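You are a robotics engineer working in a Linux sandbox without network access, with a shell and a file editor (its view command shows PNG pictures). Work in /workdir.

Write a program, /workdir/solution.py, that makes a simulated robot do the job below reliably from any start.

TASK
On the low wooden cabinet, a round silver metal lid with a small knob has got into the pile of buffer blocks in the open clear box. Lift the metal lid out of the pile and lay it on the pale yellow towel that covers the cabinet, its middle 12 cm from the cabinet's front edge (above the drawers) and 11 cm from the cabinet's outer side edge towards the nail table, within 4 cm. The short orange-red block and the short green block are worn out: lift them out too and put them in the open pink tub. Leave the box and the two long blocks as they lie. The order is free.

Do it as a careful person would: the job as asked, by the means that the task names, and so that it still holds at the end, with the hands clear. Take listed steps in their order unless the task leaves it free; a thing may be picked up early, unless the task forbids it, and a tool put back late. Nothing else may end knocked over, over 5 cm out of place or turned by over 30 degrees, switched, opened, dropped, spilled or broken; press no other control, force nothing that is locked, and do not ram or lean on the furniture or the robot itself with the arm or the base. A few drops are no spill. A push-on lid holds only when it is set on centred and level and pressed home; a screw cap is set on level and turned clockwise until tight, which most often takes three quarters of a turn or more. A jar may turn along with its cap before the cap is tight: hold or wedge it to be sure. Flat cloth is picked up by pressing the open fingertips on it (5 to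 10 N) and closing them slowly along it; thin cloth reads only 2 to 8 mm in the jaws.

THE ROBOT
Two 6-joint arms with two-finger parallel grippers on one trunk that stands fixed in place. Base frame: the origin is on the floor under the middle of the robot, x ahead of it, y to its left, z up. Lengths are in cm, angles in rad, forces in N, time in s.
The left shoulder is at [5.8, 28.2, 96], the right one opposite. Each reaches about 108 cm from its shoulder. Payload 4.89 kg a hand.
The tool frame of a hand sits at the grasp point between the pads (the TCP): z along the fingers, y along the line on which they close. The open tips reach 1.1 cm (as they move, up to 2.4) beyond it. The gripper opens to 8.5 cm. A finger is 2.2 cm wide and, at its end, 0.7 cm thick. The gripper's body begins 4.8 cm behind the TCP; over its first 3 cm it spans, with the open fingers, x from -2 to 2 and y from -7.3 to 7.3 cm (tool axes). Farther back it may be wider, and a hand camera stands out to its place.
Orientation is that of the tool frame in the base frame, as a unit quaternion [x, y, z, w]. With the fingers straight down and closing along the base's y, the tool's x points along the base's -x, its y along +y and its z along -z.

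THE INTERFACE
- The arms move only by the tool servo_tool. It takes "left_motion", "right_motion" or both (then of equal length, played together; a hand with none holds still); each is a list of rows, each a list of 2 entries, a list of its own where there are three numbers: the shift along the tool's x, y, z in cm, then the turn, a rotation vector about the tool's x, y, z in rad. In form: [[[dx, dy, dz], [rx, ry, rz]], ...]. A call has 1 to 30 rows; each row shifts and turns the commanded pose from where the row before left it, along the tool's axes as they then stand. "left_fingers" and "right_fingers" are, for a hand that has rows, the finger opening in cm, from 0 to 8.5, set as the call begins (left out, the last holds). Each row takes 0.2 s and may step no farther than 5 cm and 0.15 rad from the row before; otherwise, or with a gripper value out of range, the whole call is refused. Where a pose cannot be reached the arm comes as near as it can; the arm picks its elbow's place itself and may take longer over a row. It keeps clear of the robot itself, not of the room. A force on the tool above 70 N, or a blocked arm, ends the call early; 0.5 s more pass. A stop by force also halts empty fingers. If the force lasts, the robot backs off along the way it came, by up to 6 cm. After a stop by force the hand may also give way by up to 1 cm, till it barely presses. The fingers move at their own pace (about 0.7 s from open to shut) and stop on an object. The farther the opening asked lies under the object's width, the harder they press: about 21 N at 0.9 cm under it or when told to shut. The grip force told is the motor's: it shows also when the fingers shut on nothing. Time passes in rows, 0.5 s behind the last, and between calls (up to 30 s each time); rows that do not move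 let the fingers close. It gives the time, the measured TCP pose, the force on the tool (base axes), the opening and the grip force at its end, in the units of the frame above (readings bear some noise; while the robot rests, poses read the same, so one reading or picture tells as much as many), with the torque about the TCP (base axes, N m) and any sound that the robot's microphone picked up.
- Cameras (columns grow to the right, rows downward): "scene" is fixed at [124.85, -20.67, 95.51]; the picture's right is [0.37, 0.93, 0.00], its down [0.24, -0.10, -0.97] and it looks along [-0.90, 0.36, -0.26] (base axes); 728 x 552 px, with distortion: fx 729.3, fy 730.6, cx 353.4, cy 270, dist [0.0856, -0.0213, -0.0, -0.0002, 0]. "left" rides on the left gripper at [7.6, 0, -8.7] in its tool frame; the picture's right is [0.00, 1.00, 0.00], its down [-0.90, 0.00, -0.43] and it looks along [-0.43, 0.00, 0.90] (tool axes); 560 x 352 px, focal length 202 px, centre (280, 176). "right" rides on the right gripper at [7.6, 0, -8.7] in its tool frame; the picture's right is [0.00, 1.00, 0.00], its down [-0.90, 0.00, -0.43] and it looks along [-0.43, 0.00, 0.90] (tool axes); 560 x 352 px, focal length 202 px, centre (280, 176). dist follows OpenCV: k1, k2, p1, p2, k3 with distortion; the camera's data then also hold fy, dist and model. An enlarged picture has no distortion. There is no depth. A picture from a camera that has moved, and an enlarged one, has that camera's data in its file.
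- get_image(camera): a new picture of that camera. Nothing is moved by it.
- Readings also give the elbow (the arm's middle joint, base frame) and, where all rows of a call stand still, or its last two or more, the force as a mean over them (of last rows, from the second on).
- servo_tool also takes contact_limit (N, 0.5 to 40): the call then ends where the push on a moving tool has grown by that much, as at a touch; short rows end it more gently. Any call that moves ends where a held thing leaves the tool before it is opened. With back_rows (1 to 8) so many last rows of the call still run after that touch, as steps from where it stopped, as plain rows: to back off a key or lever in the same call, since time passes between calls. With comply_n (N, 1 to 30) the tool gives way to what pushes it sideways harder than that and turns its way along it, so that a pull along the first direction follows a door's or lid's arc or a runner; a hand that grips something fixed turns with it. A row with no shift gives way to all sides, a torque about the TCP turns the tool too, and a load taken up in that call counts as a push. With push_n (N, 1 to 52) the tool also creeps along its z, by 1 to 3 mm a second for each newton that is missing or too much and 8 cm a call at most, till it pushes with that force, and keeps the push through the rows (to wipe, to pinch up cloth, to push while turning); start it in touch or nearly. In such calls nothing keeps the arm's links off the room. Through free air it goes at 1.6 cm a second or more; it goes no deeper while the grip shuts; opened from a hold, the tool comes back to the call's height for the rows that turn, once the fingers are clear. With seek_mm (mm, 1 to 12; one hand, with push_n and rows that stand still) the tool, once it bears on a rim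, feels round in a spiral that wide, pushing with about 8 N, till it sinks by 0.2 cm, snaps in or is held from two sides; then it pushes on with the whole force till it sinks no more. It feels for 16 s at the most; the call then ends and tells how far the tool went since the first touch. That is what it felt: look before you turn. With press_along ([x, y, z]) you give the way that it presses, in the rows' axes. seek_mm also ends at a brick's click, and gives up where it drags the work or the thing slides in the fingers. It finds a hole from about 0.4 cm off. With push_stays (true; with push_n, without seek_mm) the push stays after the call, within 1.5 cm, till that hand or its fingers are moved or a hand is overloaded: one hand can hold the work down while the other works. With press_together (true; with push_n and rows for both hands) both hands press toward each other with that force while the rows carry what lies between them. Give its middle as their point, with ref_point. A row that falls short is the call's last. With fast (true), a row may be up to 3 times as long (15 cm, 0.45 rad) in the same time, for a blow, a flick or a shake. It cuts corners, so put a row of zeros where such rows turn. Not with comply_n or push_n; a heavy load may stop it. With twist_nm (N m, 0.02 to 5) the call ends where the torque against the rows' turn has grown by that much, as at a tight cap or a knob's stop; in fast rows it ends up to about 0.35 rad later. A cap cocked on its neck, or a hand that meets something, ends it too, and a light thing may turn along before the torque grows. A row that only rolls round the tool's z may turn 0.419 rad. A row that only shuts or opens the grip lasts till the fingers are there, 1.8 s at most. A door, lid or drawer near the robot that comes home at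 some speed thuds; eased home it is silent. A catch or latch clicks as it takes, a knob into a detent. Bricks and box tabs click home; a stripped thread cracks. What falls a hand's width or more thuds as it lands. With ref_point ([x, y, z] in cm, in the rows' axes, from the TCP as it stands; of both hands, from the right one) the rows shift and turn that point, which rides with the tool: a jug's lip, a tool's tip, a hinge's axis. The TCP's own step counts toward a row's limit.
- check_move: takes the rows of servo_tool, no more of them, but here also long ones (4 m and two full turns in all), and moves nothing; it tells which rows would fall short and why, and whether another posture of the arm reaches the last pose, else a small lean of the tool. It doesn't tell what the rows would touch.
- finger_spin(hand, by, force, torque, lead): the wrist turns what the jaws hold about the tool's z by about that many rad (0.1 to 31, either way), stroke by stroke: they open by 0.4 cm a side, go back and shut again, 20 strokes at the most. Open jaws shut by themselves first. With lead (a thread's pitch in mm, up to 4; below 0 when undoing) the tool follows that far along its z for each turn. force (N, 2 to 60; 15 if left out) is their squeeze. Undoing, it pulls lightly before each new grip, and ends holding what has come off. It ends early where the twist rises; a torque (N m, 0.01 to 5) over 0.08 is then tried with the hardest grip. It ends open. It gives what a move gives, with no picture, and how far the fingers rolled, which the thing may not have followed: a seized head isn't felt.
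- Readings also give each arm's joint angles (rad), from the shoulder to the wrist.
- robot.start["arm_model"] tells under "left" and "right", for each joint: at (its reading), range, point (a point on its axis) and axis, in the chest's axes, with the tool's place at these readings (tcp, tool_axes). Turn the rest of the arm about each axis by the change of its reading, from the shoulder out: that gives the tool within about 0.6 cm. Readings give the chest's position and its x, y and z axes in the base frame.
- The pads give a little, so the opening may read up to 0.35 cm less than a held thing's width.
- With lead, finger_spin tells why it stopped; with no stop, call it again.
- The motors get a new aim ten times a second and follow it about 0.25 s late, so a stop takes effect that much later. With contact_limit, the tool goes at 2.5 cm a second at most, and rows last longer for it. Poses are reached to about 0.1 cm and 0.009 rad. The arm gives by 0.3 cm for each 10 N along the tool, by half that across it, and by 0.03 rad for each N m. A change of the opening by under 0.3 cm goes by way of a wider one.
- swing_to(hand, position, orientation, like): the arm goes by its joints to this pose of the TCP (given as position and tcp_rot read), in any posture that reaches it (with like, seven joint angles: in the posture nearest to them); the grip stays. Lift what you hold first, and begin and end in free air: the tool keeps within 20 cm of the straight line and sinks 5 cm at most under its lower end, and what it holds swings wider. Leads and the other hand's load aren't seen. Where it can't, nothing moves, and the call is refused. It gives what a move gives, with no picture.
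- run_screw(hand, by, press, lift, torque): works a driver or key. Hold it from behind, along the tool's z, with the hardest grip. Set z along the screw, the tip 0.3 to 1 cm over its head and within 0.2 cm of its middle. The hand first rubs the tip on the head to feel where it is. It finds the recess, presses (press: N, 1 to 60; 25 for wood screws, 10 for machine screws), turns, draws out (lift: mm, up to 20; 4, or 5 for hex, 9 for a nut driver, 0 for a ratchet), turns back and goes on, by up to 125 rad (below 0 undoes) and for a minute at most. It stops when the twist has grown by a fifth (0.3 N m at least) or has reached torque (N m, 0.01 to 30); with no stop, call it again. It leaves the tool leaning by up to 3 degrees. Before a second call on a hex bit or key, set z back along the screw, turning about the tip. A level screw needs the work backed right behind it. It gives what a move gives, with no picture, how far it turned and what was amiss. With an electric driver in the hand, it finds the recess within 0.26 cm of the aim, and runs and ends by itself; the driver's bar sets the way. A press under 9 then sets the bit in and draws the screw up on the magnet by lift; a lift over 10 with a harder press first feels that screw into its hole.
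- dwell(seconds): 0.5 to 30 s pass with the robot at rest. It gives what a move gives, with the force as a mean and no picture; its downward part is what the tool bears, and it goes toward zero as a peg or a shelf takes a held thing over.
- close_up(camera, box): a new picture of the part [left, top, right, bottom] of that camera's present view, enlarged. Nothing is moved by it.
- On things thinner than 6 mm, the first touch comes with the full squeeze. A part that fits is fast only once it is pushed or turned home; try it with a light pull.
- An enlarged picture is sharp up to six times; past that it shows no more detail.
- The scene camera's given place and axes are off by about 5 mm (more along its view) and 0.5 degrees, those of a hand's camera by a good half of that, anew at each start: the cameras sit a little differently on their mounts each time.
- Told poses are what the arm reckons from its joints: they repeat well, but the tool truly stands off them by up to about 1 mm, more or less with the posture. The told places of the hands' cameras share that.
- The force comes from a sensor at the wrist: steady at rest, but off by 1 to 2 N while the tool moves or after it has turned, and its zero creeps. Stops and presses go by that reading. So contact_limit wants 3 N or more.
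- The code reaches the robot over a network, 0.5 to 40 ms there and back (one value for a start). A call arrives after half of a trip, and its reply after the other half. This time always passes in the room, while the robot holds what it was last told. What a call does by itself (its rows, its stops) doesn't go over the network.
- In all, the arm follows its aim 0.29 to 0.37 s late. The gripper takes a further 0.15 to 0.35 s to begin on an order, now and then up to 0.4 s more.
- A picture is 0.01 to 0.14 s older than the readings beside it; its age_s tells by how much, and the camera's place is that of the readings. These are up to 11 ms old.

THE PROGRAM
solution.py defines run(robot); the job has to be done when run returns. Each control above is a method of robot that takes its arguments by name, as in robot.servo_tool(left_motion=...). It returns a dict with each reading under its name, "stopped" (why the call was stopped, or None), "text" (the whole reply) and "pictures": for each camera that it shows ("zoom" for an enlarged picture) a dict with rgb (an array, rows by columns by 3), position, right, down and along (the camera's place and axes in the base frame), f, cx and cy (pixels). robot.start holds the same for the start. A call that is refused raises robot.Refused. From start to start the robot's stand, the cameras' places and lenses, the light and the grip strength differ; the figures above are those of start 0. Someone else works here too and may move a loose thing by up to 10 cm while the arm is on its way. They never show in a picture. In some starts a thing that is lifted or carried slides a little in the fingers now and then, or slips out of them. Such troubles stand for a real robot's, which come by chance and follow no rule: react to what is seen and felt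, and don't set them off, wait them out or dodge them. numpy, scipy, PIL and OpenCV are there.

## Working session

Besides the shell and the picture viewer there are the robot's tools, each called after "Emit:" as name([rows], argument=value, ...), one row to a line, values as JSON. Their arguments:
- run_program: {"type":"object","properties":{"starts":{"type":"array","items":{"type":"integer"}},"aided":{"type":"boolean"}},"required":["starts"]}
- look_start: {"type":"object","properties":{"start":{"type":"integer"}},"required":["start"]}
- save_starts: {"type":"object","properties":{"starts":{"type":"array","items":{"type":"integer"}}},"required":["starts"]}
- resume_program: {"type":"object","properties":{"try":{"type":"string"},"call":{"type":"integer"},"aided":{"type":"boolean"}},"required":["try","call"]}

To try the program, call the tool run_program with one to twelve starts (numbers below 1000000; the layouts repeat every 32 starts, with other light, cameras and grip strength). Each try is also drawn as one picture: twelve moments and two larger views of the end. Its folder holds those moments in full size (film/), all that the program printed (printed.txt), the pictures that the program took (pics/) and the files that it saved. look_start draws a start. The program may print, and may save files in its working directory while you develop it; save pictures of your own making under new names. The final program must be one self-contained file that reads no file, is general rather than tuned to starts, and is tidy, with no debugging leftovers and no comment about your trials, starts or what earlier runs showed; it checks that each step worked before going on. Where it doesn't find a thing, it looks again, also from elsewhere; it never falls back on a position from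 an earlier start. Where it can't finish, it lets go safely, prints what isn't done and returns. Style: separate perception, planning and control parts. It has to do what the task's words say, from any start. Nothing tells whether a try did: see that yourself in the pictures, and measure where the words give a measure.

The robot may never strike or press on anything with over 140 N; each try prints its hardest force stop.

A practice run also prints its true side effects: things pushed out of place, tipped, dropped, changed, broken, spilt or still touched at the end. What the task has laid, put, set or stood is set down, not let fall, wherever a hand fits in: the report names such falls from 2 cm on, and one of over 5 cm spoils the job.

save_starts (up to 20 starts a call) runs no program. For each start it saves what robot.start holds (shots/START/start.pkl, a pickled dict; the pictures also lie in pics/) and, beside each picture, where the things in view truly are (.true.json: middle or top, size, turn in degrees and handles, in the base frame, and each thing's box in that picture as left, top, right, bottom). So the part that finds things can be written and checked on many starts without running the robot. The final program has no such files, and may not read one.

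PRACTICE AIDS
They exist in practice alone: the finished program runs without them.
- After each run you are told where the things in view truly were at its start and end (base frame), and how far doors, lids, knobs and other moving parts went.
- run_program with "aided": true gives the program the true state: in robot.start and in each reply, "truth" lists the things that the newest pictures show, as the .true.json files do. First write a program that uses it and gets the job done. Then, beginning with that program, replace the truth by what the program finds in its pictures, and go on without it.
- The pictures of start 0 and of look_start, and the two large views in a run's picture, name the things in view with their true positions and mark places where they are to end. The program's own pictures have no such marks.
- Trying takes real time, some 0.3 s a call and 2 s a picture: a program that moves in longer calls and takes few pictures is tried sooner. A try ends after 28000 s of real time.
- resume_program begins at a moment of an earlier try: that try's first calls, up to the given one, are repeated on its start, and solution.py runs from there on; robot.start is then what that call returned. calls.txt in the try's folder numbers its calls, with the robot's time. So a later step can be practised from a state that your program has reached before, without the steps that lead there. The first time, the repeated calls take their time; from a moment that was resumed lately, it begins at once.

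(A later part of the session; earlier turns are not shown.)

```bash
cd /workdir && cat build.sh && wc -l src/*.py && cat src/a_head.py src/b_perc.py
```

```text
#!/bin/bash
cd /workdir; cat src/a_head.py src/b_perc.py src/c_plan.py src/d_ctrl.py > perc.py; cat perc.py "$@" > solution.py; python3 -c "import solution"
  159 src/a_head.py
  512 src/b_perc.py
  299 src/c_plan.py
  385 src/d_ctrl.py
   56 src/z_debug.py
   24 src/z_drop.py
 1435 total
"""Lay the metal lid on the towel and put the two short buffer blocks in the pink tub.

The right hand does the work and its camera does the looking.  The robot stands before
the cabinet's drawers, with the nail table to its right.  Lengths are in cm, in the base
frame unless said otherwise.  Parts: geometry, perception, planning, control, the job.
"""
import heapq
from contextlib import suppress
from dataclasses import dataclass
from functools import cached_property
from itertools import product

import cv2
import numpy as np
from scipy.optimize import least_squares
from scipy.spatial.transform import Rotation

# ======================================================================================
# The task and the sizes of things
# ======================================================================================

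GOAL_FROM_FRONT, GOAL_FROM_SIDE, GOAL_TOLERANCE = 12.0, 11.0, 4.0
WORN_BLOCKS = ("green", "orange")
TO_MOVE = ("lid", *WORN_BLOCKS)
LABELS = {"lid": "the metal lid", "orange": "the orange-red block", "green": "the green block"}

BLOCK_SIZE = {"orange": np.array([2.4, 2.4, 4.6]), "green": np.array([2.0, 2.0, 5.6]),
              "yellow": np.array([9.0, 2.5, 2.5]), "grey": np.array([9.0, 2.5, 2.5])}
VESSEL_SIZE = {"tub": np.array([10.0, 11.5, 4.3]), "box": np.array([18.5, 11.8, 6.7])}
VESSEL_FLOOR, VESSEL_WALL, VESSEL_TAPER, VESSEL_CORNER = 0.4, 0.25, 0.5, 1.2
CABINET_DEPTH, CABINET_WIDTH, CABINET_WALL, CABINET_WALL_HEIGHT = 36.2, 48.6, 2.2, 5.5
TOWEL_THICKNESS = 0.4
LID_RADIUS, LID_RIM_HEIGHT, LID_TOP_RADIUS, LID_TOP_HEIGHT = 3.42, 0.4, 2.68, 0.65
KNOB_RADIUS, KNOB_HEIGHT, LID_HEIGHT = 1.0, 2.3, 2.7

CAMERA_ON_TOOL = np.array([7.6, 0.0, -8.7])
FULL_OPENING = 8.5

# ======================================================================================
# Geometry
# ======================================================================================

UP = np.array([0.0, 0.0, 1.0])
FINGERS_DOWN = np.diag([-1.0, 1.0, -1.0])
CUBE = np.array(list(product((-0.5, 0.5), repeat=3)))


@dataclass(frozen=True)
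class Pose:
    """A frame: its origin, and its axes as columns."""
    at: np.ndarray
    axes: np.ndarray

    def place(self, points):
        return np.asarray(points) @ self.axes.T + self.at

    def local(self, points):
        return (np.asarray(points) - self.at) @ self.axes

    def then(self, other):
        return Pose(self.place(other.at), self.axes @ other.axes)

    def inverse(self):
        return Pose(-self.at @ self.axes, self.axes.T)

    def shifted(self, shift):
        return Pose(self.at + shift, self.axes)

    def at_height(self, z):
        return self.shifted((z - self.at[2]) * UP)


def unit(vectors):
    return vectors / np.maximum(np.linalg.norm(vectors, axis=-1, keepdims=True), 1e-9)


def turn(axis, degrees):
    """Rotation matrix, or a stack of them, about an axis."""
    return Rotation.from_rotvec(np.multiply.outer(np.radians(degrees), axis)).as_matrix()


def turn_between(a, b):
    """The least rotation that takes direction a to direction b."""
    axis = np.cross(a, b)
    return turn(unit(axis), np.degrees(np.arctan2(np.linalg.norm(axis), np.dot(a, b))))


def hand_axes(yaw, lean_x=0.0, lean_y=0.0):
    """Tool axes: fingers down, turned about the vertical, then leaned (degrees)."""
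    lean = Rotation.from_rotvec([lean_x, lean_y, 0.0], degrees=True).as_matrix()
    return lean @ turn(UP, yaw) @ FINGERS_DOWN


def hand_angles(axes):
    """The inverse of hand_axes."""
    lean = turn_between(-UP, axes[:, 2])
    spin = lean.T @ axes @ FINGERS_DOWN
    return np.r_[np.degrees(np.arctan2(spin[1, 0], spin[0, 0])),
                 Rotation.from_matrix(lean).as_rotvec(degrees=True)[:2]]


def grid(xs, ys, zs):
    return np.stack(np.meshgrid(xs, ys, zs, indexing="ij"), -1).reshape(-1, 3).astype(float)


def span(half, step):
    """Evenly spaced values from -half to half, at most a step apart."""
    return np.linspace(-half, half, int(np.ceil(2 * half / step)) + 1)


def segment(a, b, step):
    """Points on a straight line, and its direction at each."""
    a, b = np.array(a, float), np.array(b, float)
    points = np.linspace(a, b, int(np.ceil(np.linalg.norm(b - a) / step)) + 1)
    return points, np.tile(unit(b - a), (len(points), 1))


def circle(radius, z, count):
    """Points on a level circle, and its direction at each."""
    angle = np.arange(count) * 2 * np.pi / count
    out = np.column_stack([np.cos(angle), np.sin(angle), 0 * angle])
    return radius * out + z * UP, np.cross(UP, out)


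def joined(*curves):
    return tuple(np.concatenate(part) for part in zip(*curves))


def rectangle(length, width, z, step, corner=0.0):
    """The straight sides of a level rectangle, without its rounded corners."""
    x, y = length / 2, width / 2
    return joined(*[segment([corner - x, s * y, z], [x - corner, s * y, z], step) for s in (-1, 1)],
                  *[segment([s * x, corner - y, z], [s * x, y - corner, z], step) for s in (-1, 1)])


def box_distance(points, middle, size):
    """Signed distance of points from a box that lies along the axes."""
    beyond = np.abs(points - middle) - size / 2
    return np.linalg.norm(np.maximum(beyond, 0), axis=-1) + np.minimum(beyond.max(-1), 0)


def tip_reach(opening):
    """How far the finger tips, which swing on links, stand beyond the TCP."""
    return np.sqrt(5.7 ** 2 - (opening / 2 - 0.63) ** 2) - 3.3


def hand_boxes(opening):
    """The fingers, their links and the palm as boxes (middle, size) in the tool frame."""
    tip = tip_reach(opening)
    parts = ((2.2, 0.75, 0.0, 3.8), (1.6, 1.45, 1.2, 3.8),
             (3.9, 1.8, 3.8, 5.7), (3.9, 3.1, 4.4, 10.0))
    boxes = [(np.array([0, side * (opening + thick) / 2, tip - (near + far) / 2]),
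              np.array([wide, thick, far - near]))
             for wide, thick, near, far in parts for side in (-1, 1)]
    links = (np.array([0, 0, -6.0]), np.array([3.9, opening + 1.0, 2.4]))
    palm = (np.array([0, 0, -15.0]), np.array([7.6, 9.0, 16.0]))
    return boxes + [links, palm]


# ======================================================================================
# Perception
# ======================================================================================

EDGE_DIRECTIONS = 12
PLAN_PIXELS_PER_CM = 12

# Tests on log(R/G), log(G/B) and log brightness, each taken relative to the towel's.
COLOURS = {
    "towel": lambda red, warm, light: (abs(red) < 0.06) & (abs(warm) < 0.1) & (light > -0.5),
    "orange": lambda red, warm, light: (red > 0.45) & (red > 0.2 - 0.53 * light) & (light > -1.5),
    "green": lambda red, warm, light: (red < -0.2) & (warm > 0.1),
    "yellow": lambda red, warm, light: (abs(red) < 0.18) & (warm > 0.25),
    "pink": lambda red, warm, light: (abs(red - 0.24) < 0.12) & (warm < 0) & (light > -0.9),
    "metal": lambda red, warm, light: (red < 0.06) & (warm < -0.14) | (abs(red) < 0.2) & (light < -0.9),
    "dark": lambda red, warm, light: (red < 0.06) & (warm < -0.12) & (light < -0.5),
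    "clear": lambda red, warm, light: (red < 0.1) & (warm < -0.03) & (light < -0.15),
    "any": lambda red, warm, light: np.isfinite(light),
}


class View:
    """A picture of the hand camera, with what is worked out from it."""

    def __init__(self, picture, mount, white, hidden):
        """mount: the camera's shift and turn on the hand; white: the towel's log colour;
        hidden: point sets whose hulls block the sight."""
        self.rgb = np.asarray(picture["rgb"], np.float32)
        self.size = np.array(self.rgb.shape[1::-1])
        self.told = Pose(np.array(picture["position"], float),
                         np.column_stack([picture["right"], picture["down"], picture["along"]]))
        self.focal, self.centre = picture["f"], np.array([picture["cx"], picture["cy"]])
        self.white, self.hidden, self.masks = white, hidden, {}
        self.remount(mount)

    def remount(self, mount):
        self.eye = self.told.then(Pose(mount[:3], Rotation.from_rotvec(mount[3:]).as_matrix()))

    def project(self, points):
        seen = self.eye.local(points)
        return seen[..., :2] / np.maximum(seen[..., 2:], 0.5) * self.focal + self.centre

    def pixels_per_cm(self, points):
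        return self.focal / np.maximum(self.eye.local(points)[..., 2], 0.5)

    def rays(self, pixels):
        flat = (np.asarray(pixels) - self.centre) / self.focal
        return unit(flat @ self.eye.axes[:, :2].T + self.eye.axes[:, 2])

    def on_level(self, pixels, z):
        rays = self.rays(pixels)
        return self.eye.at + rays * (z - self.eye.at[2]) / rays[..., 2:]

    def lookup(self, points):
        """Rows and columns of points, and whether they are in sight."""
        pixels = np.rint(self.project(points)).astype(int)
        inside = np.clip(pixels, 0, self.size - 1)
        rows, columns = inside[..., 1], inside[..., 0]
        return rows, columns, (pixels == inside).all(-1) & self.in_sight[rows, columns]

    def plan(self, image, middle, half):
        """An image redrawn on a level square as from above; rows run along x."""
        steps = span(half, 1 / PLAN_PIXELS_PER_CM)
        pixels = self.project(middle + grid(steps, steps, [0])).astype(np.float32)
        return cv2.remap(image.astype(np.float32), pixels.reshape(len(steps), -1, 2), None,
                         cv2.INTER_LINEAR)

    def mask(self, colour):
        if colour not in self.masks:
            r, g, b = np.moveaxis(self.log_colour - self.white, -1, 0)
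            test = COLOURS[colour](r - g, g - b, np.maximum(r, g))
            self.masks[colour] = test & self.in_sight
        return self.masks[colour]

    @cached_property
    def log_colour(self):
        return np.log(cv2.GaussianBlur(self.rgb, (0, 0), 0.9) + 4)

    @cached_property
    def in_sight(self):
        blocked = np.zeros(self.rgb.shape[:2], np.uint8)
        for points in self.hidden:
            cv2.fillConvexPoly(blocked, cv2.convexHull(self.project(points).astype(np.int32)), 1)
        return cv2.dilate(blocked, np.ones((9, 9), np.uint8)) == 0

    @cached_property
    def edge_distance(self):
        """For each direction, the distance in pixels to the nearest edge that runs that way."""
        r, g, b = np.moveaxis(np.log(cv2.GaussianBlur(self.rgb, (0, 0), 1.1) + 25), -1, 0)
        channels = np.dstack([(r + g + b) / 3, 2 * (r - g), 2 * (g - b)])
        dx, dy = (cv2.Sobel(channels, cv2.CV_32F, *order) * 1000 for order in ((1, 0), (0, 1)))
        strongest = np.hypot(dx, dy).argmax(-1)[..., None]
        dx, dy = (np.take_along_axis(d, strongest, -1)[..., 0] for d in (dx, dy))
        edges = cv2.Canny(dx.astype(np.int16), dy.astype(np.int16), 200, 420, L2gradient=True) > 0
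        direction = np.arctan2(dx, -dy) / np.pi * EDGE_DIRECTIONS
        maps = []
        for index in range(EDGE_DIRECTIONS):
            along = (direction - index + 1.1) % EDGE_DIRECTIONS < 2.2
            maps.append(cv2.distanceTransform(np.uint8(~(edges & along)), cv2.DIST_L2, 5))
        return np.minimum(maps, 1000)


def blobs(mask, least_area):
    """The connected parts of a mask, largest first."""
    clean = cv2.morphologyEx(np.uint8(mask), cv2.MORPH_OPEN, np.ones((3, 3), np.uint8))
    _, labels, stats, _ = cv2.connectedComponentsWithStats(clean, connectivity=4)
    areas = stats[1:, cv2.CC_STAT_AREA]
    return [labels == index + 1 for index in np.argsort(-areas) if areas[index] >= least_area]


def centroid(blob):
    return np.argwhere(blob).mean(0)[::-1]


def triangulate(views, pixels):
    """The point nearest to the rays through one pixel of each view."""
    across = [np.eye(3) - np.outer(ray, ray) for ray in map(View.rays, views, pixels)]
    return np.linalg.lstsq(sum(across), sum(a @ v.eye.at for a, v in zip(across, views)),
                           rcond=None)[0]


# ---- The towel, and the camera's place on the hand ------------------------------------

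def towel_blob(view):
    """The large pale yellow patch that is bordered by dark red wood, or None."""
    r, g, b = np.moveaxis(view.log_colour, -1, 0)
    pale = (abs(r - g - 0.05) < 0.11) & (abs(g - b - 0.32) < 0.19) & view.in_sight
    if pale.sum() < 1000:
        return None
    best, best_border = None, 0.2
    for blob in blobs(pale & (g > np.percentile(g[pale], 95) - 0.35), 1000):
        around = (cv2.dilate(np.uint8(blob), np.ones((13, 13), np.uint8)) > 0) & ~blob
        border = np.mean((r - g)[around] > np.median((r - g)[blob]) + 0.25)
        if border > best_border:
            best, best_border = blob, border
    return best


def find_towel(views):
    """The middle of the towel's outline and its log colour, from two wide views; or None."""
    patches = [towel_blob(view) for view in views]
    if any(patch is None for patch in patches):
        return None
    pixels = np.argwhere(patches[0])[::3, ::-1]

    def mismatch(z):
        rows, columns, seen = views[1].lookup(views[0].on_level(pixels, z))
        return np.sum(seen & ~patches[1][rows, columns]) + 0.2 * np.sum(~seen)

    rough = triangulate(views, [centroid(patch) for patch in patches])
    z = min(rough[2] + span(12, 0.2), key=mismatch)
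    points = np.concatenate([view.on_level(np.argwhere(patch)[:, ::-1], z)
                             for view, patch in zip(views, patches)])
    middle = np.percentile(points, [0.5, 99.5], axis=0).mean(0)
    return middle, np.median(views[0].log_colour[patches[0]], axis=0)


def barest_spot(view, middle, half=22):
    """The middle of the largest circle of bare towel."""
    bare = np.uint8(view.plan(view.mask("towel"), middle, half) > 0.5)
    bare = cv2.morphologyEx(bare, cv2.MORPH_CLOSE, np.ones((9, 9), np.uint8))
    room = cv2.distanceTransform(np.pad(bare, 1), cv2.DIST_L2, 5)[1:-1, 1:-1]
    cell = np.array(np.unravel_index(room.argmax(), room.shape))
    return middle + np.r_[cell / PLAN_PIXELS_PER_CM - half, 0]


def match_weave(first, second, middle, half=12, patch=18, search=28):
    """Pixels of two views that show the same bits of the towel's pattern."""
    plans = [view.plan(view.log_colour[..., 1], middle, half) for view in (first, second)]
    plans = [plan - cv2.GaussianBlur(plan, (0, 0), 8) for plan in plans]
    bare = np.minimum(*[view.plan(view.mask("towel"), middle, half) for view in (first, second)])
    reach, cells = patch + search, []
    for i, j in product(range(reach, len(bare) - reach, 24), repeat=2):
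        window = np.s_[i - patch:i + patch, j - patch:j + patch]
        if bare[window].mean() < 0.95:
            continue
        likeness = cv2.matchTemplate(plans[1][i - reach:i + reach, j - reach:j + reach],
                                     plans[0][window], cv2.TM_CCOEFF_NORMED)
< truncated lines 348-360 >
... do not settle them.
    """
    matches = [(view, *match_weave(views[0], view, spot)) for view in views[1:]]
    if min(len(pixels) for _, pixels, _ in matches) < 6:
        return None

    def gaps(values):
        for view in views:
            view.remount(values[:6])
        z = spot[2] + values[6]
        return np.concatenate([(view.project(views[0].on_level(a, z)) - b).ravel()
                               for view, a, b in matches])

    fit = least_squares(gaps, np.zeros(7), loss="soft_l1", x_scale=[1, 1, 1, 0.03, 0.03, 0.03, 1])
    sound = np.median(abs(fit.fun)) < 1.0 and np.linalg.norm(fit.x[:3]) < 2.0
    return (fit.x[:6], spot[2] + fit.x[6]) if sound else None


# ---- Things that are found by their outlines ------------------------------------------

@dataclass(frozen=True)
class Outline:
    """Edges of a thing in its own frame, and points on it that show one colour."""
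    points: np.ndarray
    directions: np.ndarray
    inner: np.ndarray
    colour: str


def flat_outline(size, z, corner, colour):
    return Outline(*rectangle(size[0], size[1], z, 0.8, corner),
                   grid(span(0.4 * size[0], 2.0), span(0.35 * size[1], 1.5), [z]), colour)


def cabinet_outline():
    x, y, z = CABINET_DEPTH / 2, CABINET_WIDTH / 2, CABINET_WALL_HEIGHT - 0.2
    edges = joined(segment([-x, 8 - y, -TOWEL_THICKNESS], [-x, y - 3, -TOWEL_THICKNESS], 1.0),
                   segment([x, 3 - y, z], [x, y - 3, z], 3.0),
                   *[segment([5 - x, s * y, z], [x - 2, s * y, z], 1.5) for s in (-1, 1)])
    return Outline(*edges, grid(span(12, 6), span(18, 6), [0]), "towel")


LID_FACE = joined(circle(2.3, LID_TOP_HEIGHT, 10), circle(1.5, LID_TOP_HEIGHT, 6))[0]
LID_EDGES = joined(circle(LID_RADIUS, LID_RIM_HEIGHT, 48), circle(KNOB_RADIUS, KNOB_HEIGHT, 24),
                   circle(LID_TOP_RADIUS, LID_TOP_HEIGHT, 24))
OUTLINES = {
    "cabinet": cabinet_outline(),
    "tub": flat_outline(VESSEL_SIZE["tub"], VESSEL_SIZE["tub"][2], VESSEL_CORNER, "pink"),
    "box": flat_outline(VESSEL_SIZE["box"], VESSEL_SIZE["box"][2], VESSEL_CORNER, "clear"),
    "yellow": flat_outline(BLOCK_SIZE["yellow"], BLOCK_SIZE["yellow"][2] / 2, 0.3, "yellow"),
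    "grey": flat_outline(BLOCK_SIZE["grey"], BLOCK_SIZE["grey"][2] / 2, 0.3, "dark"),
    "lid": Outline(*circle(LID_RADIUS, LID_RIM_HEIGHT, 48), LID_FACE, "metal"),
    "knob": Outline(*circle(KNOB_RADIUS, KNOB_HEIGHT, 24), LID_FACE, "metal"),
    "lid and knob": Outline(*LID_EDGES, LID_FACE, "metal"),
    "held lid": Outline(*LID_EDGES, LID_FACE, "any"),
}


def outline_score(outline, views, at, axes, tolerance):
    """How well the views bear out each of many poses, from 0 to 1."""
    to_base = np.swapaxes(axes, 1, 2)
    points = outline.points @ to_base + at[:, None]
    ahead = points + 0.1 * outline.directions @ to_base
    inner = outline.inner @ to_base + at[:, None]
    on_edge = edge_count = in_colour = colour_count = 0.0
    for view in views:
        rows, columns, seen = view.lookup(points)
        step = view.project(ahead) - view.project(points)
        direction = np.rint(np.arctan2(step[..., 1], step[..., 0]) / np.pi * EDGE_DIRECTIONS)
        gap = view.edge_distance[direction.astype(int) % EDGE_DIRECTIONS, rows, columns]
        gap = gap / (tolerance * view.pixels_per_cm(at)[:, None])
        on_edge += np.sum(seen / (1 + gap ** 2), -1)
        edge_count += seen.sum(-1)
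        rows, columns, seen = view.lookup(inner)
        in_colour += np.sum(seen & view.mask(outline.colour)[rows, columns], -1)
        colour_count += seen.sum(-1)
    edges = on_edge / np.maximum(edge_count, 0.55 * len(views) * len(outline.points))
    return edges * (0.3 + 0.7 * np.minimum(1.4 * in_colour / np.maximum(colour_count, 1), 1))


def outline_fit(name, views, pose, tolerance=0.2):
    return outline_score(OUTLINES[name], views, pose.at[None], pose.axes[None], tolerance)[0]


def refine_outline(name, views, pose, free, spread=0.5):
    """Improve a pose by a narrowing random search; unless free, the thing stays level."""
    outline, random = OUTLINES[name], np.random.default_rng(0)
    radius = np.linalg.norm(outline.points[:, :2], axis=1).mean()
    moves = np.array([1, 1, 1, 1.5, 1.5, 0] if free else [1, 1, 0, 0, 0, 1])
    while spread > 0.02:
        steps = random.normal(size=(120 if free else 50, 6)) * moves * spread
        steps[0] = 0
        turns = Rotation.from_rotvec(steps[:, 3:] / radius)
        scores = outline_score(outline, views, pose.at + steps[:, :3],
                               pose.axes @ turns.as_matrix(), max(spread, 0.12))
        best = np.argsort(-scores)[:4]
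        pose = Pose(pose.at + steps[best, :3].mean(0), pose.axes @ turns[best].mean().as_matrix())
        spread *= 0.75
    return pose


def likely_poses(name, views, places, turns, count, floor=None):
    """Refined poses near the most promising of the places, each tried with all turns.

    Given a floor, the thing may lean and rise over it; otherwise it stays level.
    """
    outline, free = OUTLINES[name], floor is not None
    scores = np.zeros((len(turns), len(places)))
    for row, axes in zip(scores, turns):
        possible = places[:, 2] + (outline.points @ axes[2]).min() > (floor if free else -np.inf)
        row[possible] = outline_score(outline, views, places[possible], axes[None], 0.5)
    return [refine_outline(name, views, Pose(places[best], turns[scores[:, best].argmax()]), free)
            for best in np.argsort(-scores.max(0))[:count]]


def search_outline(name, views, places, turns, least_score):
    """The best level pose near any of the places and turns, or None if none is convincing."""
    best = max(likely_poses(name, views, places, turns, 6),
               key=lambda pose: outline_fit(name, views, pose), default=None)
    return best if best and outline_fit(name, views, best) >= least_score else None


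def places_showing(name, views, places, most):
    """Those places at which the views show most of a thing's colour."""
    outline, hits, count = OUTLINES[name], 0, 0
    for view in views:
        rows, columns, seen = view.lookup(places[:, None] + circle(1.0, outline.inner[0, 2], 6)[0])
        hits += np.sum(seen & view.mask(outline.colour)[rows, columns], -1)
        count += seen.sum(-1)
    share = hits / np.maximum(count, 3.6 * len(views))
    order = np.argsort(-share)[:most]
    return places[order[share[order] > 0.5]]


def find_cabinet(views, near):
    """The frame in the middle of the cabinet's top, at the towel's height; x points back."""
    places = near + grid(span(8, 0.8), span(8, 0.8), [0])
    return search_outline("cabinet", views, places, turn(UP, span(20, 2.5)), 0.45)


def over_cabinet(cabinet, heights):
    xs, ys = (span(side / 2 - CABINET_WALL, 0.9) for side in (CABINET_DEPTH, CABINET_WIDTH))
    return cabinet.place(grid(xs, ys, heights))


def find_vessel(name, views, cabinet):
    """The frame in the middle of a vessel's underside, or None."""
    outline, places = OUTLINES[name], over_cabinet(cabinet, [0])
    probes = places[:, None] + grid(span(4, 2), span(4, 2), [outline.inner[0, 2] / 2])
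    hits = 0
    for view in views:
        rows, columns, seen = view.lookup(probes)
        hits += np.sum(np.where(seen, view.mask(outline.colour)[rows, columns], 0.3), -1)
    places = places[np.argsort(-hits)[:300]]
    return search_outline(name, views, places, turn(UP, np.arange(-90, 90, 7.5)), 0.35)


def find_long_block(name, views, cabinet):
    height = VESSEL_FLOOR + BLOCK_SIZE[name][2] / 2
    places = places_showing(name, views, over_cabinet(cabinet, [height]), 150)
    return search_outline(name, views, places, turn(UP, np.arange(-90, 90, 10)), 0.3)


def find_lid(views, cabinet):
    """The frame in the middle of the lid's underside, with z toward the knob; or None."""
    places = places_showing("lid", views, over_cabinet(cabinet, np.arange(0, 8, 0.9)), 1500)
    leans = [turn(turn(UP, bearing)[:, 0], lean)
             for lean, count in ((0, 1), (20, 6), (40, 12), (60, 16), (78, 18))
             for bearing in np.arange(count) * 360 / count]
    best, best_score = None, 0.68
    for rim in likely_poses("lid", views, places, leans, 20, floor=cabinet.at[2] - 0.4):
        flipped = rim.then(Pose(2 * LID_RIM_HEIGHT * UP, turn([1, 0, 0], 180)))
        up, down = sorted((rim, flipped), key=lambda pose: -pose.axes[2, 2])
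        rim_fit = outline_fit("lid", views, rim)
        knob_up, knob_down = (outline_fit("knob", views, pose) for pose in (up, down))
        score = rim_fit + 0.3 * max(knob_up, knob_down)
        if score > best_score:
            best, best_score = up if knob_up > max(knob_down, 0.45 * rim_fit) else down, score
    return best and refine_lid(views, best)


def refine_lid(views, pose):
    shown = "lid and knob" if pose.axes[2, 2] > 0 else "lid"
    return refine_outline(shown, views, pose, free=True, spread=0.15)


# ---- Things that are found by their colour --------------------------------------------

BEARINGS = circle(1.0, 0, 24)[0][:, :2]


@dataclass(frozen=True)
class Sighting:
    view: View
    middle: np.ndarray
    extents: np.ndarray
    clear: np.ndarray


def sight_block(name, view):
    """A block's blob in a view, or None: its middle, how far it extends in each direction,
    and whether that end of it is in the clear."""
    found = blobs(view.mask(name), 40)
    if not found:
        return None
    hull = cv2.convexHull(np.argwhere(found[0])[:, ::-1].astype(np.int32))[:, 0]
    extents = hull @ BEARINGS.T
    ends = hull[extents.argmax(0)]
    others = np.uint8(np.any([view.mask(colour) for colour in WORN_BLOCKS if colour != name], 0))
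    others = cv2.morphologyEx(others, cv2.MORPH_OPEN, np.ones((3, 3), np.uint8)) > 0
    clear = cv2.erode(np.uint8(view.in_sight & ~others), np.ones((9, 9), np.uint8), borderValue=0)
    return Sighting(view, centroid(found[0]), extents.max(0), clear[ends[:, 1], ends[:, 0]] > 0)


def block_gaps(name, pose, sightings):
    """By how much the block's outline at a pose stands beyond its blobs, in cm.

    Its lower corners are often hidden or in shade, so they count less where they are missing.
    """
    rounding = 0.15
    corners = pose.place(CUBE * (BLOCK_SIZE[name] - 2 * rounding))
    gaps = []
    for sighting in sightings:
        extents = sighting.view.project(corners) @ BEARINGS.T
        gap = (extents.max(0) - sighting.extents) / sighting.view.pixels_per_cm(pose.at) + rounding
        weight = np.where(corners[extents.argmax(0), 2] > pose.at[2], 1.0, 0.15)
        gaps.append(np.where(gap > 0, sighting.clear * weight * gap, gap))
    return np.concatenate(gaps)


def refine_block(name, pose, sightings, may_lean):
    """The cost and pose of the best fit; the block may be partly hidden, but its blobs
    may not stick out of it."""
    def moved(values):
        turned = Rotation.from_rotvec(values[3:] if may_lean else values[3] * UP)
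        return Pose(pose.at + values[:3], turned.as_matrix() @ pose.axes)

    def errors(values):
        gaps = block_gaps(name, moved(values), sightings)
        return np.where(gaps > 0, 0.07 * np.sqrt(np.log1p((gaps / 0.07) ** 2)), gaps)

    fit = least_squares(errors, np.zeros(6 if may_lean else 4), loss="soft_l1", f_scale=0.2,
                        max_nfev=30)
    return fit.cost * (1.8 if may_lean else 1.0), moved(fit.x)


def find_block(name, views, cabinet):
    """The frame in the middle of a short block, with z along it; or None."""
    sightings = list(filter(None, (sight_block(name, view) for view in views)))
    if len(sightings) < 2:
        return None
    middle = triangulate([s.view for s in sightings], [s.middle for s in sightings])
    postures = [(0, yaw) for yaw in range(0, 90, 30)] + [(90, yaw) for yaw in range(0, 180, 30)]
    postures += [(lean, yaw) for lean in (25, 65) for yaw in range(0, 360, 60)]
    fits = [refine_block(name, Pose(middle, turn(UP, yaw) @ turn([0, 1, 0], lean)), sightings,
                         may_lean=lean % 90 != 0) for lean, yaw in postures]
    _, pose = min(fits, key=lambda fit: fit[0])
    agrees = np.median(abs(block_gaps(name, pose, sightings))) < 0.15
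    return pose if agrees and 0 < cabinet.local(pose.at)[2] < 10 else None


# ---- All things together --------------------------------------------------------------

THINGS = ("tub", "box", "yellow", "grey", *TO_MOVE)


def find_thing(name, views, cabinet):
    if name == "lid":
        return find_lid(views, cabinet)
    if name in VESSEL_SIZE:
        return find_vessel(name, views, cabinet)
    return (find_block if name in WORN_BLOCKS else find_long_block)(name, views, cabinet)


def confirm(name, pose, views, close_view):
    """The pose of the lid or a short block, improved by a close view; None if it has gone."""
    views = [*views, close_view]
    if name == "lid":
        pose = refine_lid([*views, close_view], pose)
        return pose if outline_fit("lid", [close_view], pose, 0.3) > 0.4 else None
    sightings = [sight_block(name, view) for view in views]
    if sightings[-1] is None:
        return None
    leans = abs(pose.axes[2]).max() < 0.9999
    _, pose = refine_block(name, pose, list(filter(None, sightings)), leans)
    gaps = block_gaps(name, pose, sightings[-1:])
    return pose if np.median(abs(gaps)) < 0.2 and gaps.min() > -0.35 else None


def tub_is_at(before, found, view):
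    """Whether a view shows the tub where it was, as well as where it is found in that view."""
    still = refine_outline("tub", [view], before, free=False, spread=0.12)
    return outline_fit("tub", [view], still) > outline_fit("tub", [view], found) - 0.07


def find_slide(name, held, pinch, view, tool):
    """The new pose, in the tool frame, of a held thing that has slid or has swung about the
    point where it is pinched; None unless the view clearly shows that."""
    sighting = None if name == "lid" else sight_block(name, view)

    def slid(x, y, z, swing):
        return Pose(pinch + [x, y, z], turn([0, 1, 0], 25 * swing)).then(held.shifted(-pinch))

    def best_of(slides):
        poses = [tool.then(slid(*slide)) for slide in slides]
        if sighting:
            gaps = np.array([block_gaps(name, pose, [sighting]) for pose in poses])
            scores = np.mean(1 / (1 + (gaps / 0.15) ** 2), -1)
        else:
            scores = outline_score(OUTLINES["held lid"], [view], np.array([p.at for p in poses]),
                                   np.array([p.axes for p in poses]), 0.15)
        scores -= 0.05 * np.linalg.norm(slides, axis=1)
        return scores.max(), slides[scores.argmax()]

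    if name != "lid" and sighting is None:
        return None
    fine = np.array(list(product(span(0.3, 0.1), span(0.1, 0.1), span(0.2, 0.1), span(0.2, 0.1))))
    coarse = np.array(list(product(span(1.2, 0.2), [0], 0.8 + span(1.2, 0.2), span(1.8, 0.2))))
    score, slide = best_of(best_of(coarse)[1] + fine)
    return slid(*slide) if score > best_of(fine)[0] + 0.03 else None
```

```bash
cd /workdir && cat src/c_plan.py
```

```text
# ======================================================================================
# Planning
# ======================================================================================

AMPLE_ROOM = 0.6        # more clearance than this earns a plan nothing
LEAST_ROOM = -0.25      # loose things may be brushed by this much when there is no other way
ROOM_MERIT = 6.0        # worth of a cm of clearance
WRIST_YAW = 125         # degrees either way
WRIST_BOXES = [(CAMERA_ON_TOOL + [0, 0, -1.5], np.array([4.5, 5.0, 5.0])),
               (np.array([0, 0, -22.0]), np.array([11.0, 11.0, 16.0]))]


def box_surface(size, step=0.5):
    points = grid(*[span(side / 2, step) for side in size])
    return points[np.isclose(abs(points), size / 2).any(1)]


def vessel_surface(size):
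    rings = []
    for z in np.linspace(VESSEL_FLOOR, size[2], 14):
        inset = VESSEL_WALL + VESSEL_TAPER * (1 - z / size[2])
        half = np.r_[size[:2] / 2 - inset - VESSEL_CORNER, np.inf]
        ring = rectangle(*(size[:2] - 2 * inset), z, 0.5)[0]
        core = np.clip(ring, -half, half)
        rings.append(core + VESSEL_CORNER * unit(ring - core))
    return np.concatenate(rings + [rectangle(*size, 0.5, VESSEL_CORNER)[0]])


def cabinet_surface():
    points = grid(span(CABINET_DEPTH / 2, 0.7), span(CABINET_WIDTH / 2, 0.7),
                  np.linspace(0.5, CABINET_WALL_HEIGHT, 6))
    return points[(abs(points[:, 1]) > CABINET_WIDTH / 2 - CABINET_WALL)
                  | (points[:, 0] > CABINET_DEPTH / 2 - CABINET_WALL)]


def lid_surface():
    rings = ((LID_RADIUS, 0), (LID_RADIUS, LID_RIM_HEIGHT), (LID_TOP_RADIUS, LID_TOP_HEIGHT),
             (2.0, LID_TOP_HEIGHT), (1.3, LID_TOP_HEIGHT), (2.0, 0), (KNOB_RADIUS, KNOB_HEIGHT),
             (0.8 * KNOB_RADIUS, LID_HEIGHT))
    return joined(*[circle(radius, z, 36) for radius, z in rings])[0]


SURFACES = {"cabinet": cabinet_surface(), "lid": lid_surface(),
            **{name: box_surface(size) for name, size in BLOCK_SIZE.items()},
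            **{name: vessel_surface(size) for name, size in VESSEL_SIZE.items()}}


@dataclass(frozen=True)
class Plan:
    """A pose of the tool at which to grip or to let go."""
    tool: Pose
    width: float
    opening: float
    merit: float


def lid_goal(cabinet):
    return cabinet.place([GOAL_FROM_FRONT - CABINET_DEPTH / 2,
                          GOAL_FROM_SIDE - CABINET_WIDTH / 2, 0])


def is_over(point, vessel, scene):
    return vessel in scene and (abs(scene[vessel].local(point)) < VESSEL_SIZE[vessel] / 2)[:2].all()


def in_vessel(point, scene):
    return any(is_over(point, vessel, scene) for vessel in VESSEL_SIZE)


def floor_under(point, scene):
    return scene["cabinet"].at[2] + VESSEL_FLOOR * in_vessel(point, scene)


def is_done(name, scene):
    """Whether a thing is seen at rest where the task wants it."""
    if name not in scene:
        return False
    pose = scene[name]
    foot = pose.place(SURFACES[name])[:, 2].min() - floor_under(pose.at, scene)
    if name in WORN_BLOCKS:
        return is_over(pose.at, "tub", scene) and foot < 1.0
    miss = np.hypot(*(pose.at - lid_goal(scene["cabinet"]))[:2])
    lies = pose.axes[2, 2] > 0.97 or pose.axes[2, 2] < -0.6
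    return miss < GOAL_TOLERANCE - 0.5 and foot < 0.8 and lies and not in_vessel(pose.at, scene)


def with_tub_at(tub, scene):
    """The scene with the tub, and what is in it, at a new place."""
    before = scene.get("tub", tub)
    if tub.axes[:, 0] @ before.axes[:, 0] < 0:
        tub = Pose(tub.at, turn(UP, 180) @ tub.axes)
    change = tub.then(before.inverse())
    contents = {name: change.then(scene[name]) for name in TO_MOVE
                if name in scene and is_over(scene[name].at, "tub", scene)}
    return {**scene, **contents, "tub": tub}


def obstacles(scene, without, near, within=20):
    points = np.concatenate([pose.place(SURFACES[name])
                             for name, pose in scene.items() if name != without])
    return points[np.hypot(*(points - near)[:, :2].T) < within]


def hand_room(plan, points, floor):
    """The least gap between other things and the open hand, with all that lies between its
    fingers, at the pose and on the way to it."""
    room, local = np.inf, plan.tool.local(points)
    between = ((tip_reach(plan.width) - 2) * UP, np.array([2.2, plan.opening + 1.5, 4.0]))
    boxes = hand_boxes(plan.opening) + WRIST_BOXES + [between]
    for middle, size in boxes:
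        near = local[(abs(local[:, :2] - middle[:2]) < size[:2] / 2 + 2).all(1)]
        room = min(room, box_distance(near, middle - 3 * UP, size + 6 * UP).min(initial=np.inf))
    lowest = min(plan.tool.place(middle + CUBE * size)[:, 2].min() for middle, size in boxes)
    return room if lowest > floor + 0.25 else -np.inf


def within_wrist(axes, most_lean):
    yaw, *lean = hand_angles(axes)
    return abs(yaw) <= WRIST_YAW and np.hypot(*lean) <= most_lean


def rank(plans, room_of):
    """Yield the plans that have room, best first by their own merit and that room."""
    waiting = []
    for index, plan in enumerate(sorted(plans, key=lambda plan: -plan.merit)):
        while waiting and -waiting[0][0] >= plan.merit + ROOM_MERIT * AMPLE_ROOM:
            yield heapq.heappop(waiting)[2]
        room = room_of(plan)
        if room > LEAST_ROOM:
            heapq.heappush(waiting, (-plan.merit - ROOM_MERIT * min(room, AMPLE_ROOM), index, plan))
    yield from (plan for _, _, plan in sorted(waiting))


def grip_axes(approach, across):
    approach = unit(approach - across * (approach @ across))
    return np.column_stack([np.cross(across, approach), across, approach])


def grips_at(point, axes, beyond, width, merit):
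    """Plans, with a wide and a narrow opening, that put the shut tips so far beyond a point."""
    tool = Pose(point + axes[:, 2] * (beyond - tip_reach(width)), axes)
    yaw, *lean = hand_angles(axes)
    merit -= abs(yaw + 45) / 400 + np.hypot(*lean) / 100
    return [Plan(tool, width, min(width + spare, FULL_OPENING), merit - cost)
            for spare, cost in ((1.7, 0.0), (0.9, 0.9))]


def block_grips(name, pose):
    size, surface = BLOCK_SIZE[name], pose.place(SURFACES[name])
    for axis, sign, pitch, roll in product(range(3), (1, -1), (0, 20, -20, 35, -35), (0, 15, -15)):
        across = sign * pose.axes[:, axis]
        if abs(across[2]) > 0.7:
            continue
        axes = grip_axes(-UP, across) @ turn([0, 1, 0], pitch) @ turn([1, 0, 0], roll)
        if not within_wrist(axes, 42):
            continue
        face = surface[np.isclose(SURFACES[name][:, axis], size[axis] / 2)]
        offsets = [0] if axis == 2 else np.linspace(-1, 1, 5) * (size[2] / 2 - 0.8)
        for offset, aside, beyond in product(offsets, (0, 0.6, -0.6), (1.5, 1.1, 0.7, 0.3, -0.1)):
            point = pose.place(offset * UP) + aside * axes[:, 0]
            x, _, z = ((face - point) @ axes).T
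            area = np.mean((abs(x) < 1.15) & (abs(z - beyond + 1.9) < 1.9)) * size.prod() / size[axis]
            lever = np.hypot(*(point - pose.at)[:2])
            if area > 1.2 and z.min() > beyond - 3.5:
                merit = 0.5 * min(area, 4.5) - 0.3 * lever - abs(roll) / 15 - abs(pitch) / 50
                merit -= 0.25 * size[axis]
                yield from grips_at(point, axes, beyond, size[axis], merit)


def lid_grips(pose):
    """Grips on the knob and, as a second choice, across the rim."""
    normal = pose.axes[:, 2]
    level = unit(np.cross(normal, UP)) if abs(normal[2]) < 0.99 else pose.axes[:, 0]
    for spin, pitch in product(range(0, 360, 15), range(-75, 76, 15)):
        across = turn(normal, spin) @ level
        merit = -2 * abs(across[2]) - abs(pitch) / 15
        axes = grip_axes(-normal, across) @ turn([0, 1, 0], pitch)
        if within_wrist(axes, 50):
            slant = np.radians(abs(pitch))
            beyond = (KNOB_HEIGHT - LID_TOP_HEIGHT - 0.35 - 1.1 * np.sin(slant)) / np.cos(slant)
            yield from grips_at(pose.place(KNOB_HEIGHT * UP), axes, beyond, 2 * KNOB_RADIUS, merit)
        axes = grip_axes(normal, across) @ turn([0, 1, 0], pitch)
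        if within_wrist(axes, 50):
            yield from grips_at(pose.at, axes, 0.9, 2 * LID_RADIUS, merit - 5)


def plan_grips(name, scene):
    """Ways to grip a thing, best first."""
    pose = scene[name]
    plans = lid_grips(pose) if name == "lid" else block_grips(name, pose)
    points, floor = obstacles(scene, name, pose.at), floor_under(pose.at, scene)
    return rank(plans, lambda plan: hand_room(plan, points, floor))


@dataclass(frozen=True)
class Load:
    """A thing in the hand: its pose in the tool frame and the opening that it keeps."""
    name: str
    pose: Pose
    width: float

    @property
    def points(self):
        return self.pose.place(SURFACES[self.name])

    @property
    def pinch(self):
        """Where the pads bear on the thing."""
        if self.name != "lid":
            return (tip_reach(self.width) - 1.0) * UP
        return self.pose.place(KNOB_HEIGHT * UP if self.width < LID_RADIUS else 0 * UP)

    def level_axes(self, yaw, most_lean):
        """Tool axes that bring the thing as near to resting flat as the lean allows, and the
        tilt that is left, in degrees."""
        faces = self.pose.axes.T[2:] if self.name == "lid" else self.pose.axes.T
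        up = min([*faces, *-faces], key=lambda axis: axis[2])
        tilt = np.degrees(np.arccos(np.clip(-up[2], -1, 1)))
        lean = min(tilt, most_lean)
        return hand_axes(yaw) @ turn(unit(np.cross(UP, up)), lean), tilt - lean

    def hang(self, axes):
        """How far the thing reaches under the TCP."""
        return -(self.points @ axes[2]).min()

    def room(self, tool, points):
        """The least level gap between the thing and points around it."""
        pose = tool.then(self.pose)
        if self.name == "lid":
            return np.hypot(*(points - pose.at)[:, :2].T).min(initial=np.inf) - LID_RADIUS
        beside = pose.local(points * [1, 1, 0] + pose.at[2] * UP)
        return box_distance(beside, 0, BLOCK_SIZE[self.name]).min(initial=np.inf)


def load_after_grip(name, pose, tool, width):
    """How a thing sits in the hand once the pads have centred and squared it."""
    held = tool.inverse().then(pose)
    if name != "lid":
        across = max((sign * axis for axis in held.axes.T for sign in (1, -1)),
                     key=lambda axis: axis[1])
        held = Pose(held.at, turn_between(across, [0, 1, 0]) @ held.axes)
    return Load(name, Pose(held.at * [1, 0, 1], held.axes), width)


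def goal_spots(name, scene):
    """Where a thing may be put, as (point, hand yaw, merit)."""
    if name == "lid":
        return [(lid_goal(scene["cabinet"]) + shift, yaw, -0.5 * np.linalg.norm(shift) - abs(yaw) / 200)
                for shift in grid(span(3, 0.5), span(3, 0.5), [0]) for yaw in range(-90, 91, 45)
                if np.linalg.norm(shift) < GOAL_TOLERANCE - 0.8]
    tub = scene["tub"]
    tub_yaw = np.degrees(np.arctan2(tub.axes[1, 0], tub.axes[0, 0]))
    yaws = [((tub_yaw + turned + 180) % 360 - 180, 0.0 if turned % 180 == 90 else 0.4)
            for turned in range(0, 360, 45)]
    return [(tub.place([x, y, VESSEL_FLOOR]), yaw,
             -0.3 * np.hypot(x, abs(y) - 2.1) - 0.01 * y - cost - abs(yaw + 45) / 400)
            for x, y in product(span(2.8, 0.7), span(3.5, 0.7)) for yaw, cost in yaws]


def spare_spots(scene, near):
    """Places on the towel for a thing that cannot go where it belongs."""
    points = scene["cabinet"].place(grid(span(10, 2), span(16, 2), [0]))
    return [(point, yaw, -0.05 * np.hypot(*(point - near)[:2])) for point in points
            for yaw in (0, -90) if not in_vessel(point, scene)]


def plan_releases(load, spots, scene):
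    """Ways to set the load down at one of the spots, best first."""
    plans, tilt = [], load.level_axes(0, 0)[1]
    for (point, yaw, merit), lean in product(spots, {min(tilt, most) for most in (60, 45, 30, 15)}):
        axes, tilt_left = load.level_axes(yaw, lean)
        if within_wrist(axes, 62) and tilt_left < 32:
            tool = Pose(point - axes @ load.pose.at, axes).at_height(point[2] + load.hang(axes))
            plans.append(Plan(tool, load.width, min(load.width + 1.3, FULL_OPENING),
                              merit - tilt_left / 8))

    def room_of(plan):
        points = everything[np.hypot(*(everything - plan.tool.at)[:, :2].T) < 20]
        load_room = load.room(plan.tool, points)
        if load_room < 0.2:
            return -np.inf
        return min(load_room - 0.3, hand_room(plan, points, floor_under(plan.tool.at, scene) - 0.2))

    everything = obstacles(scene, load.name, scene["cabinet"].at, np.inf)
    return rank(plans, room_of)


def clear_height(scene):
    """A level over the tops of all things on the cabinet."""
    tops = obstacles(scene, None, scene["cabinet"].at, np.inf)[:, 2]
    return max(tops.max(), scene["cabinet"].at[2] + VESSEL_SIZE["box"][2]) + 1.4


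def stand_off(tool, height):
    """The pose back along the fingers, by 4 cm at least, at which the tips are over a height."""
    rise = height + 3.0 - tool.at[2]
    return tool.shifted(-tool.axes[:, 2] * max(4.0, rise / -tool.axes[2, 2]))
```

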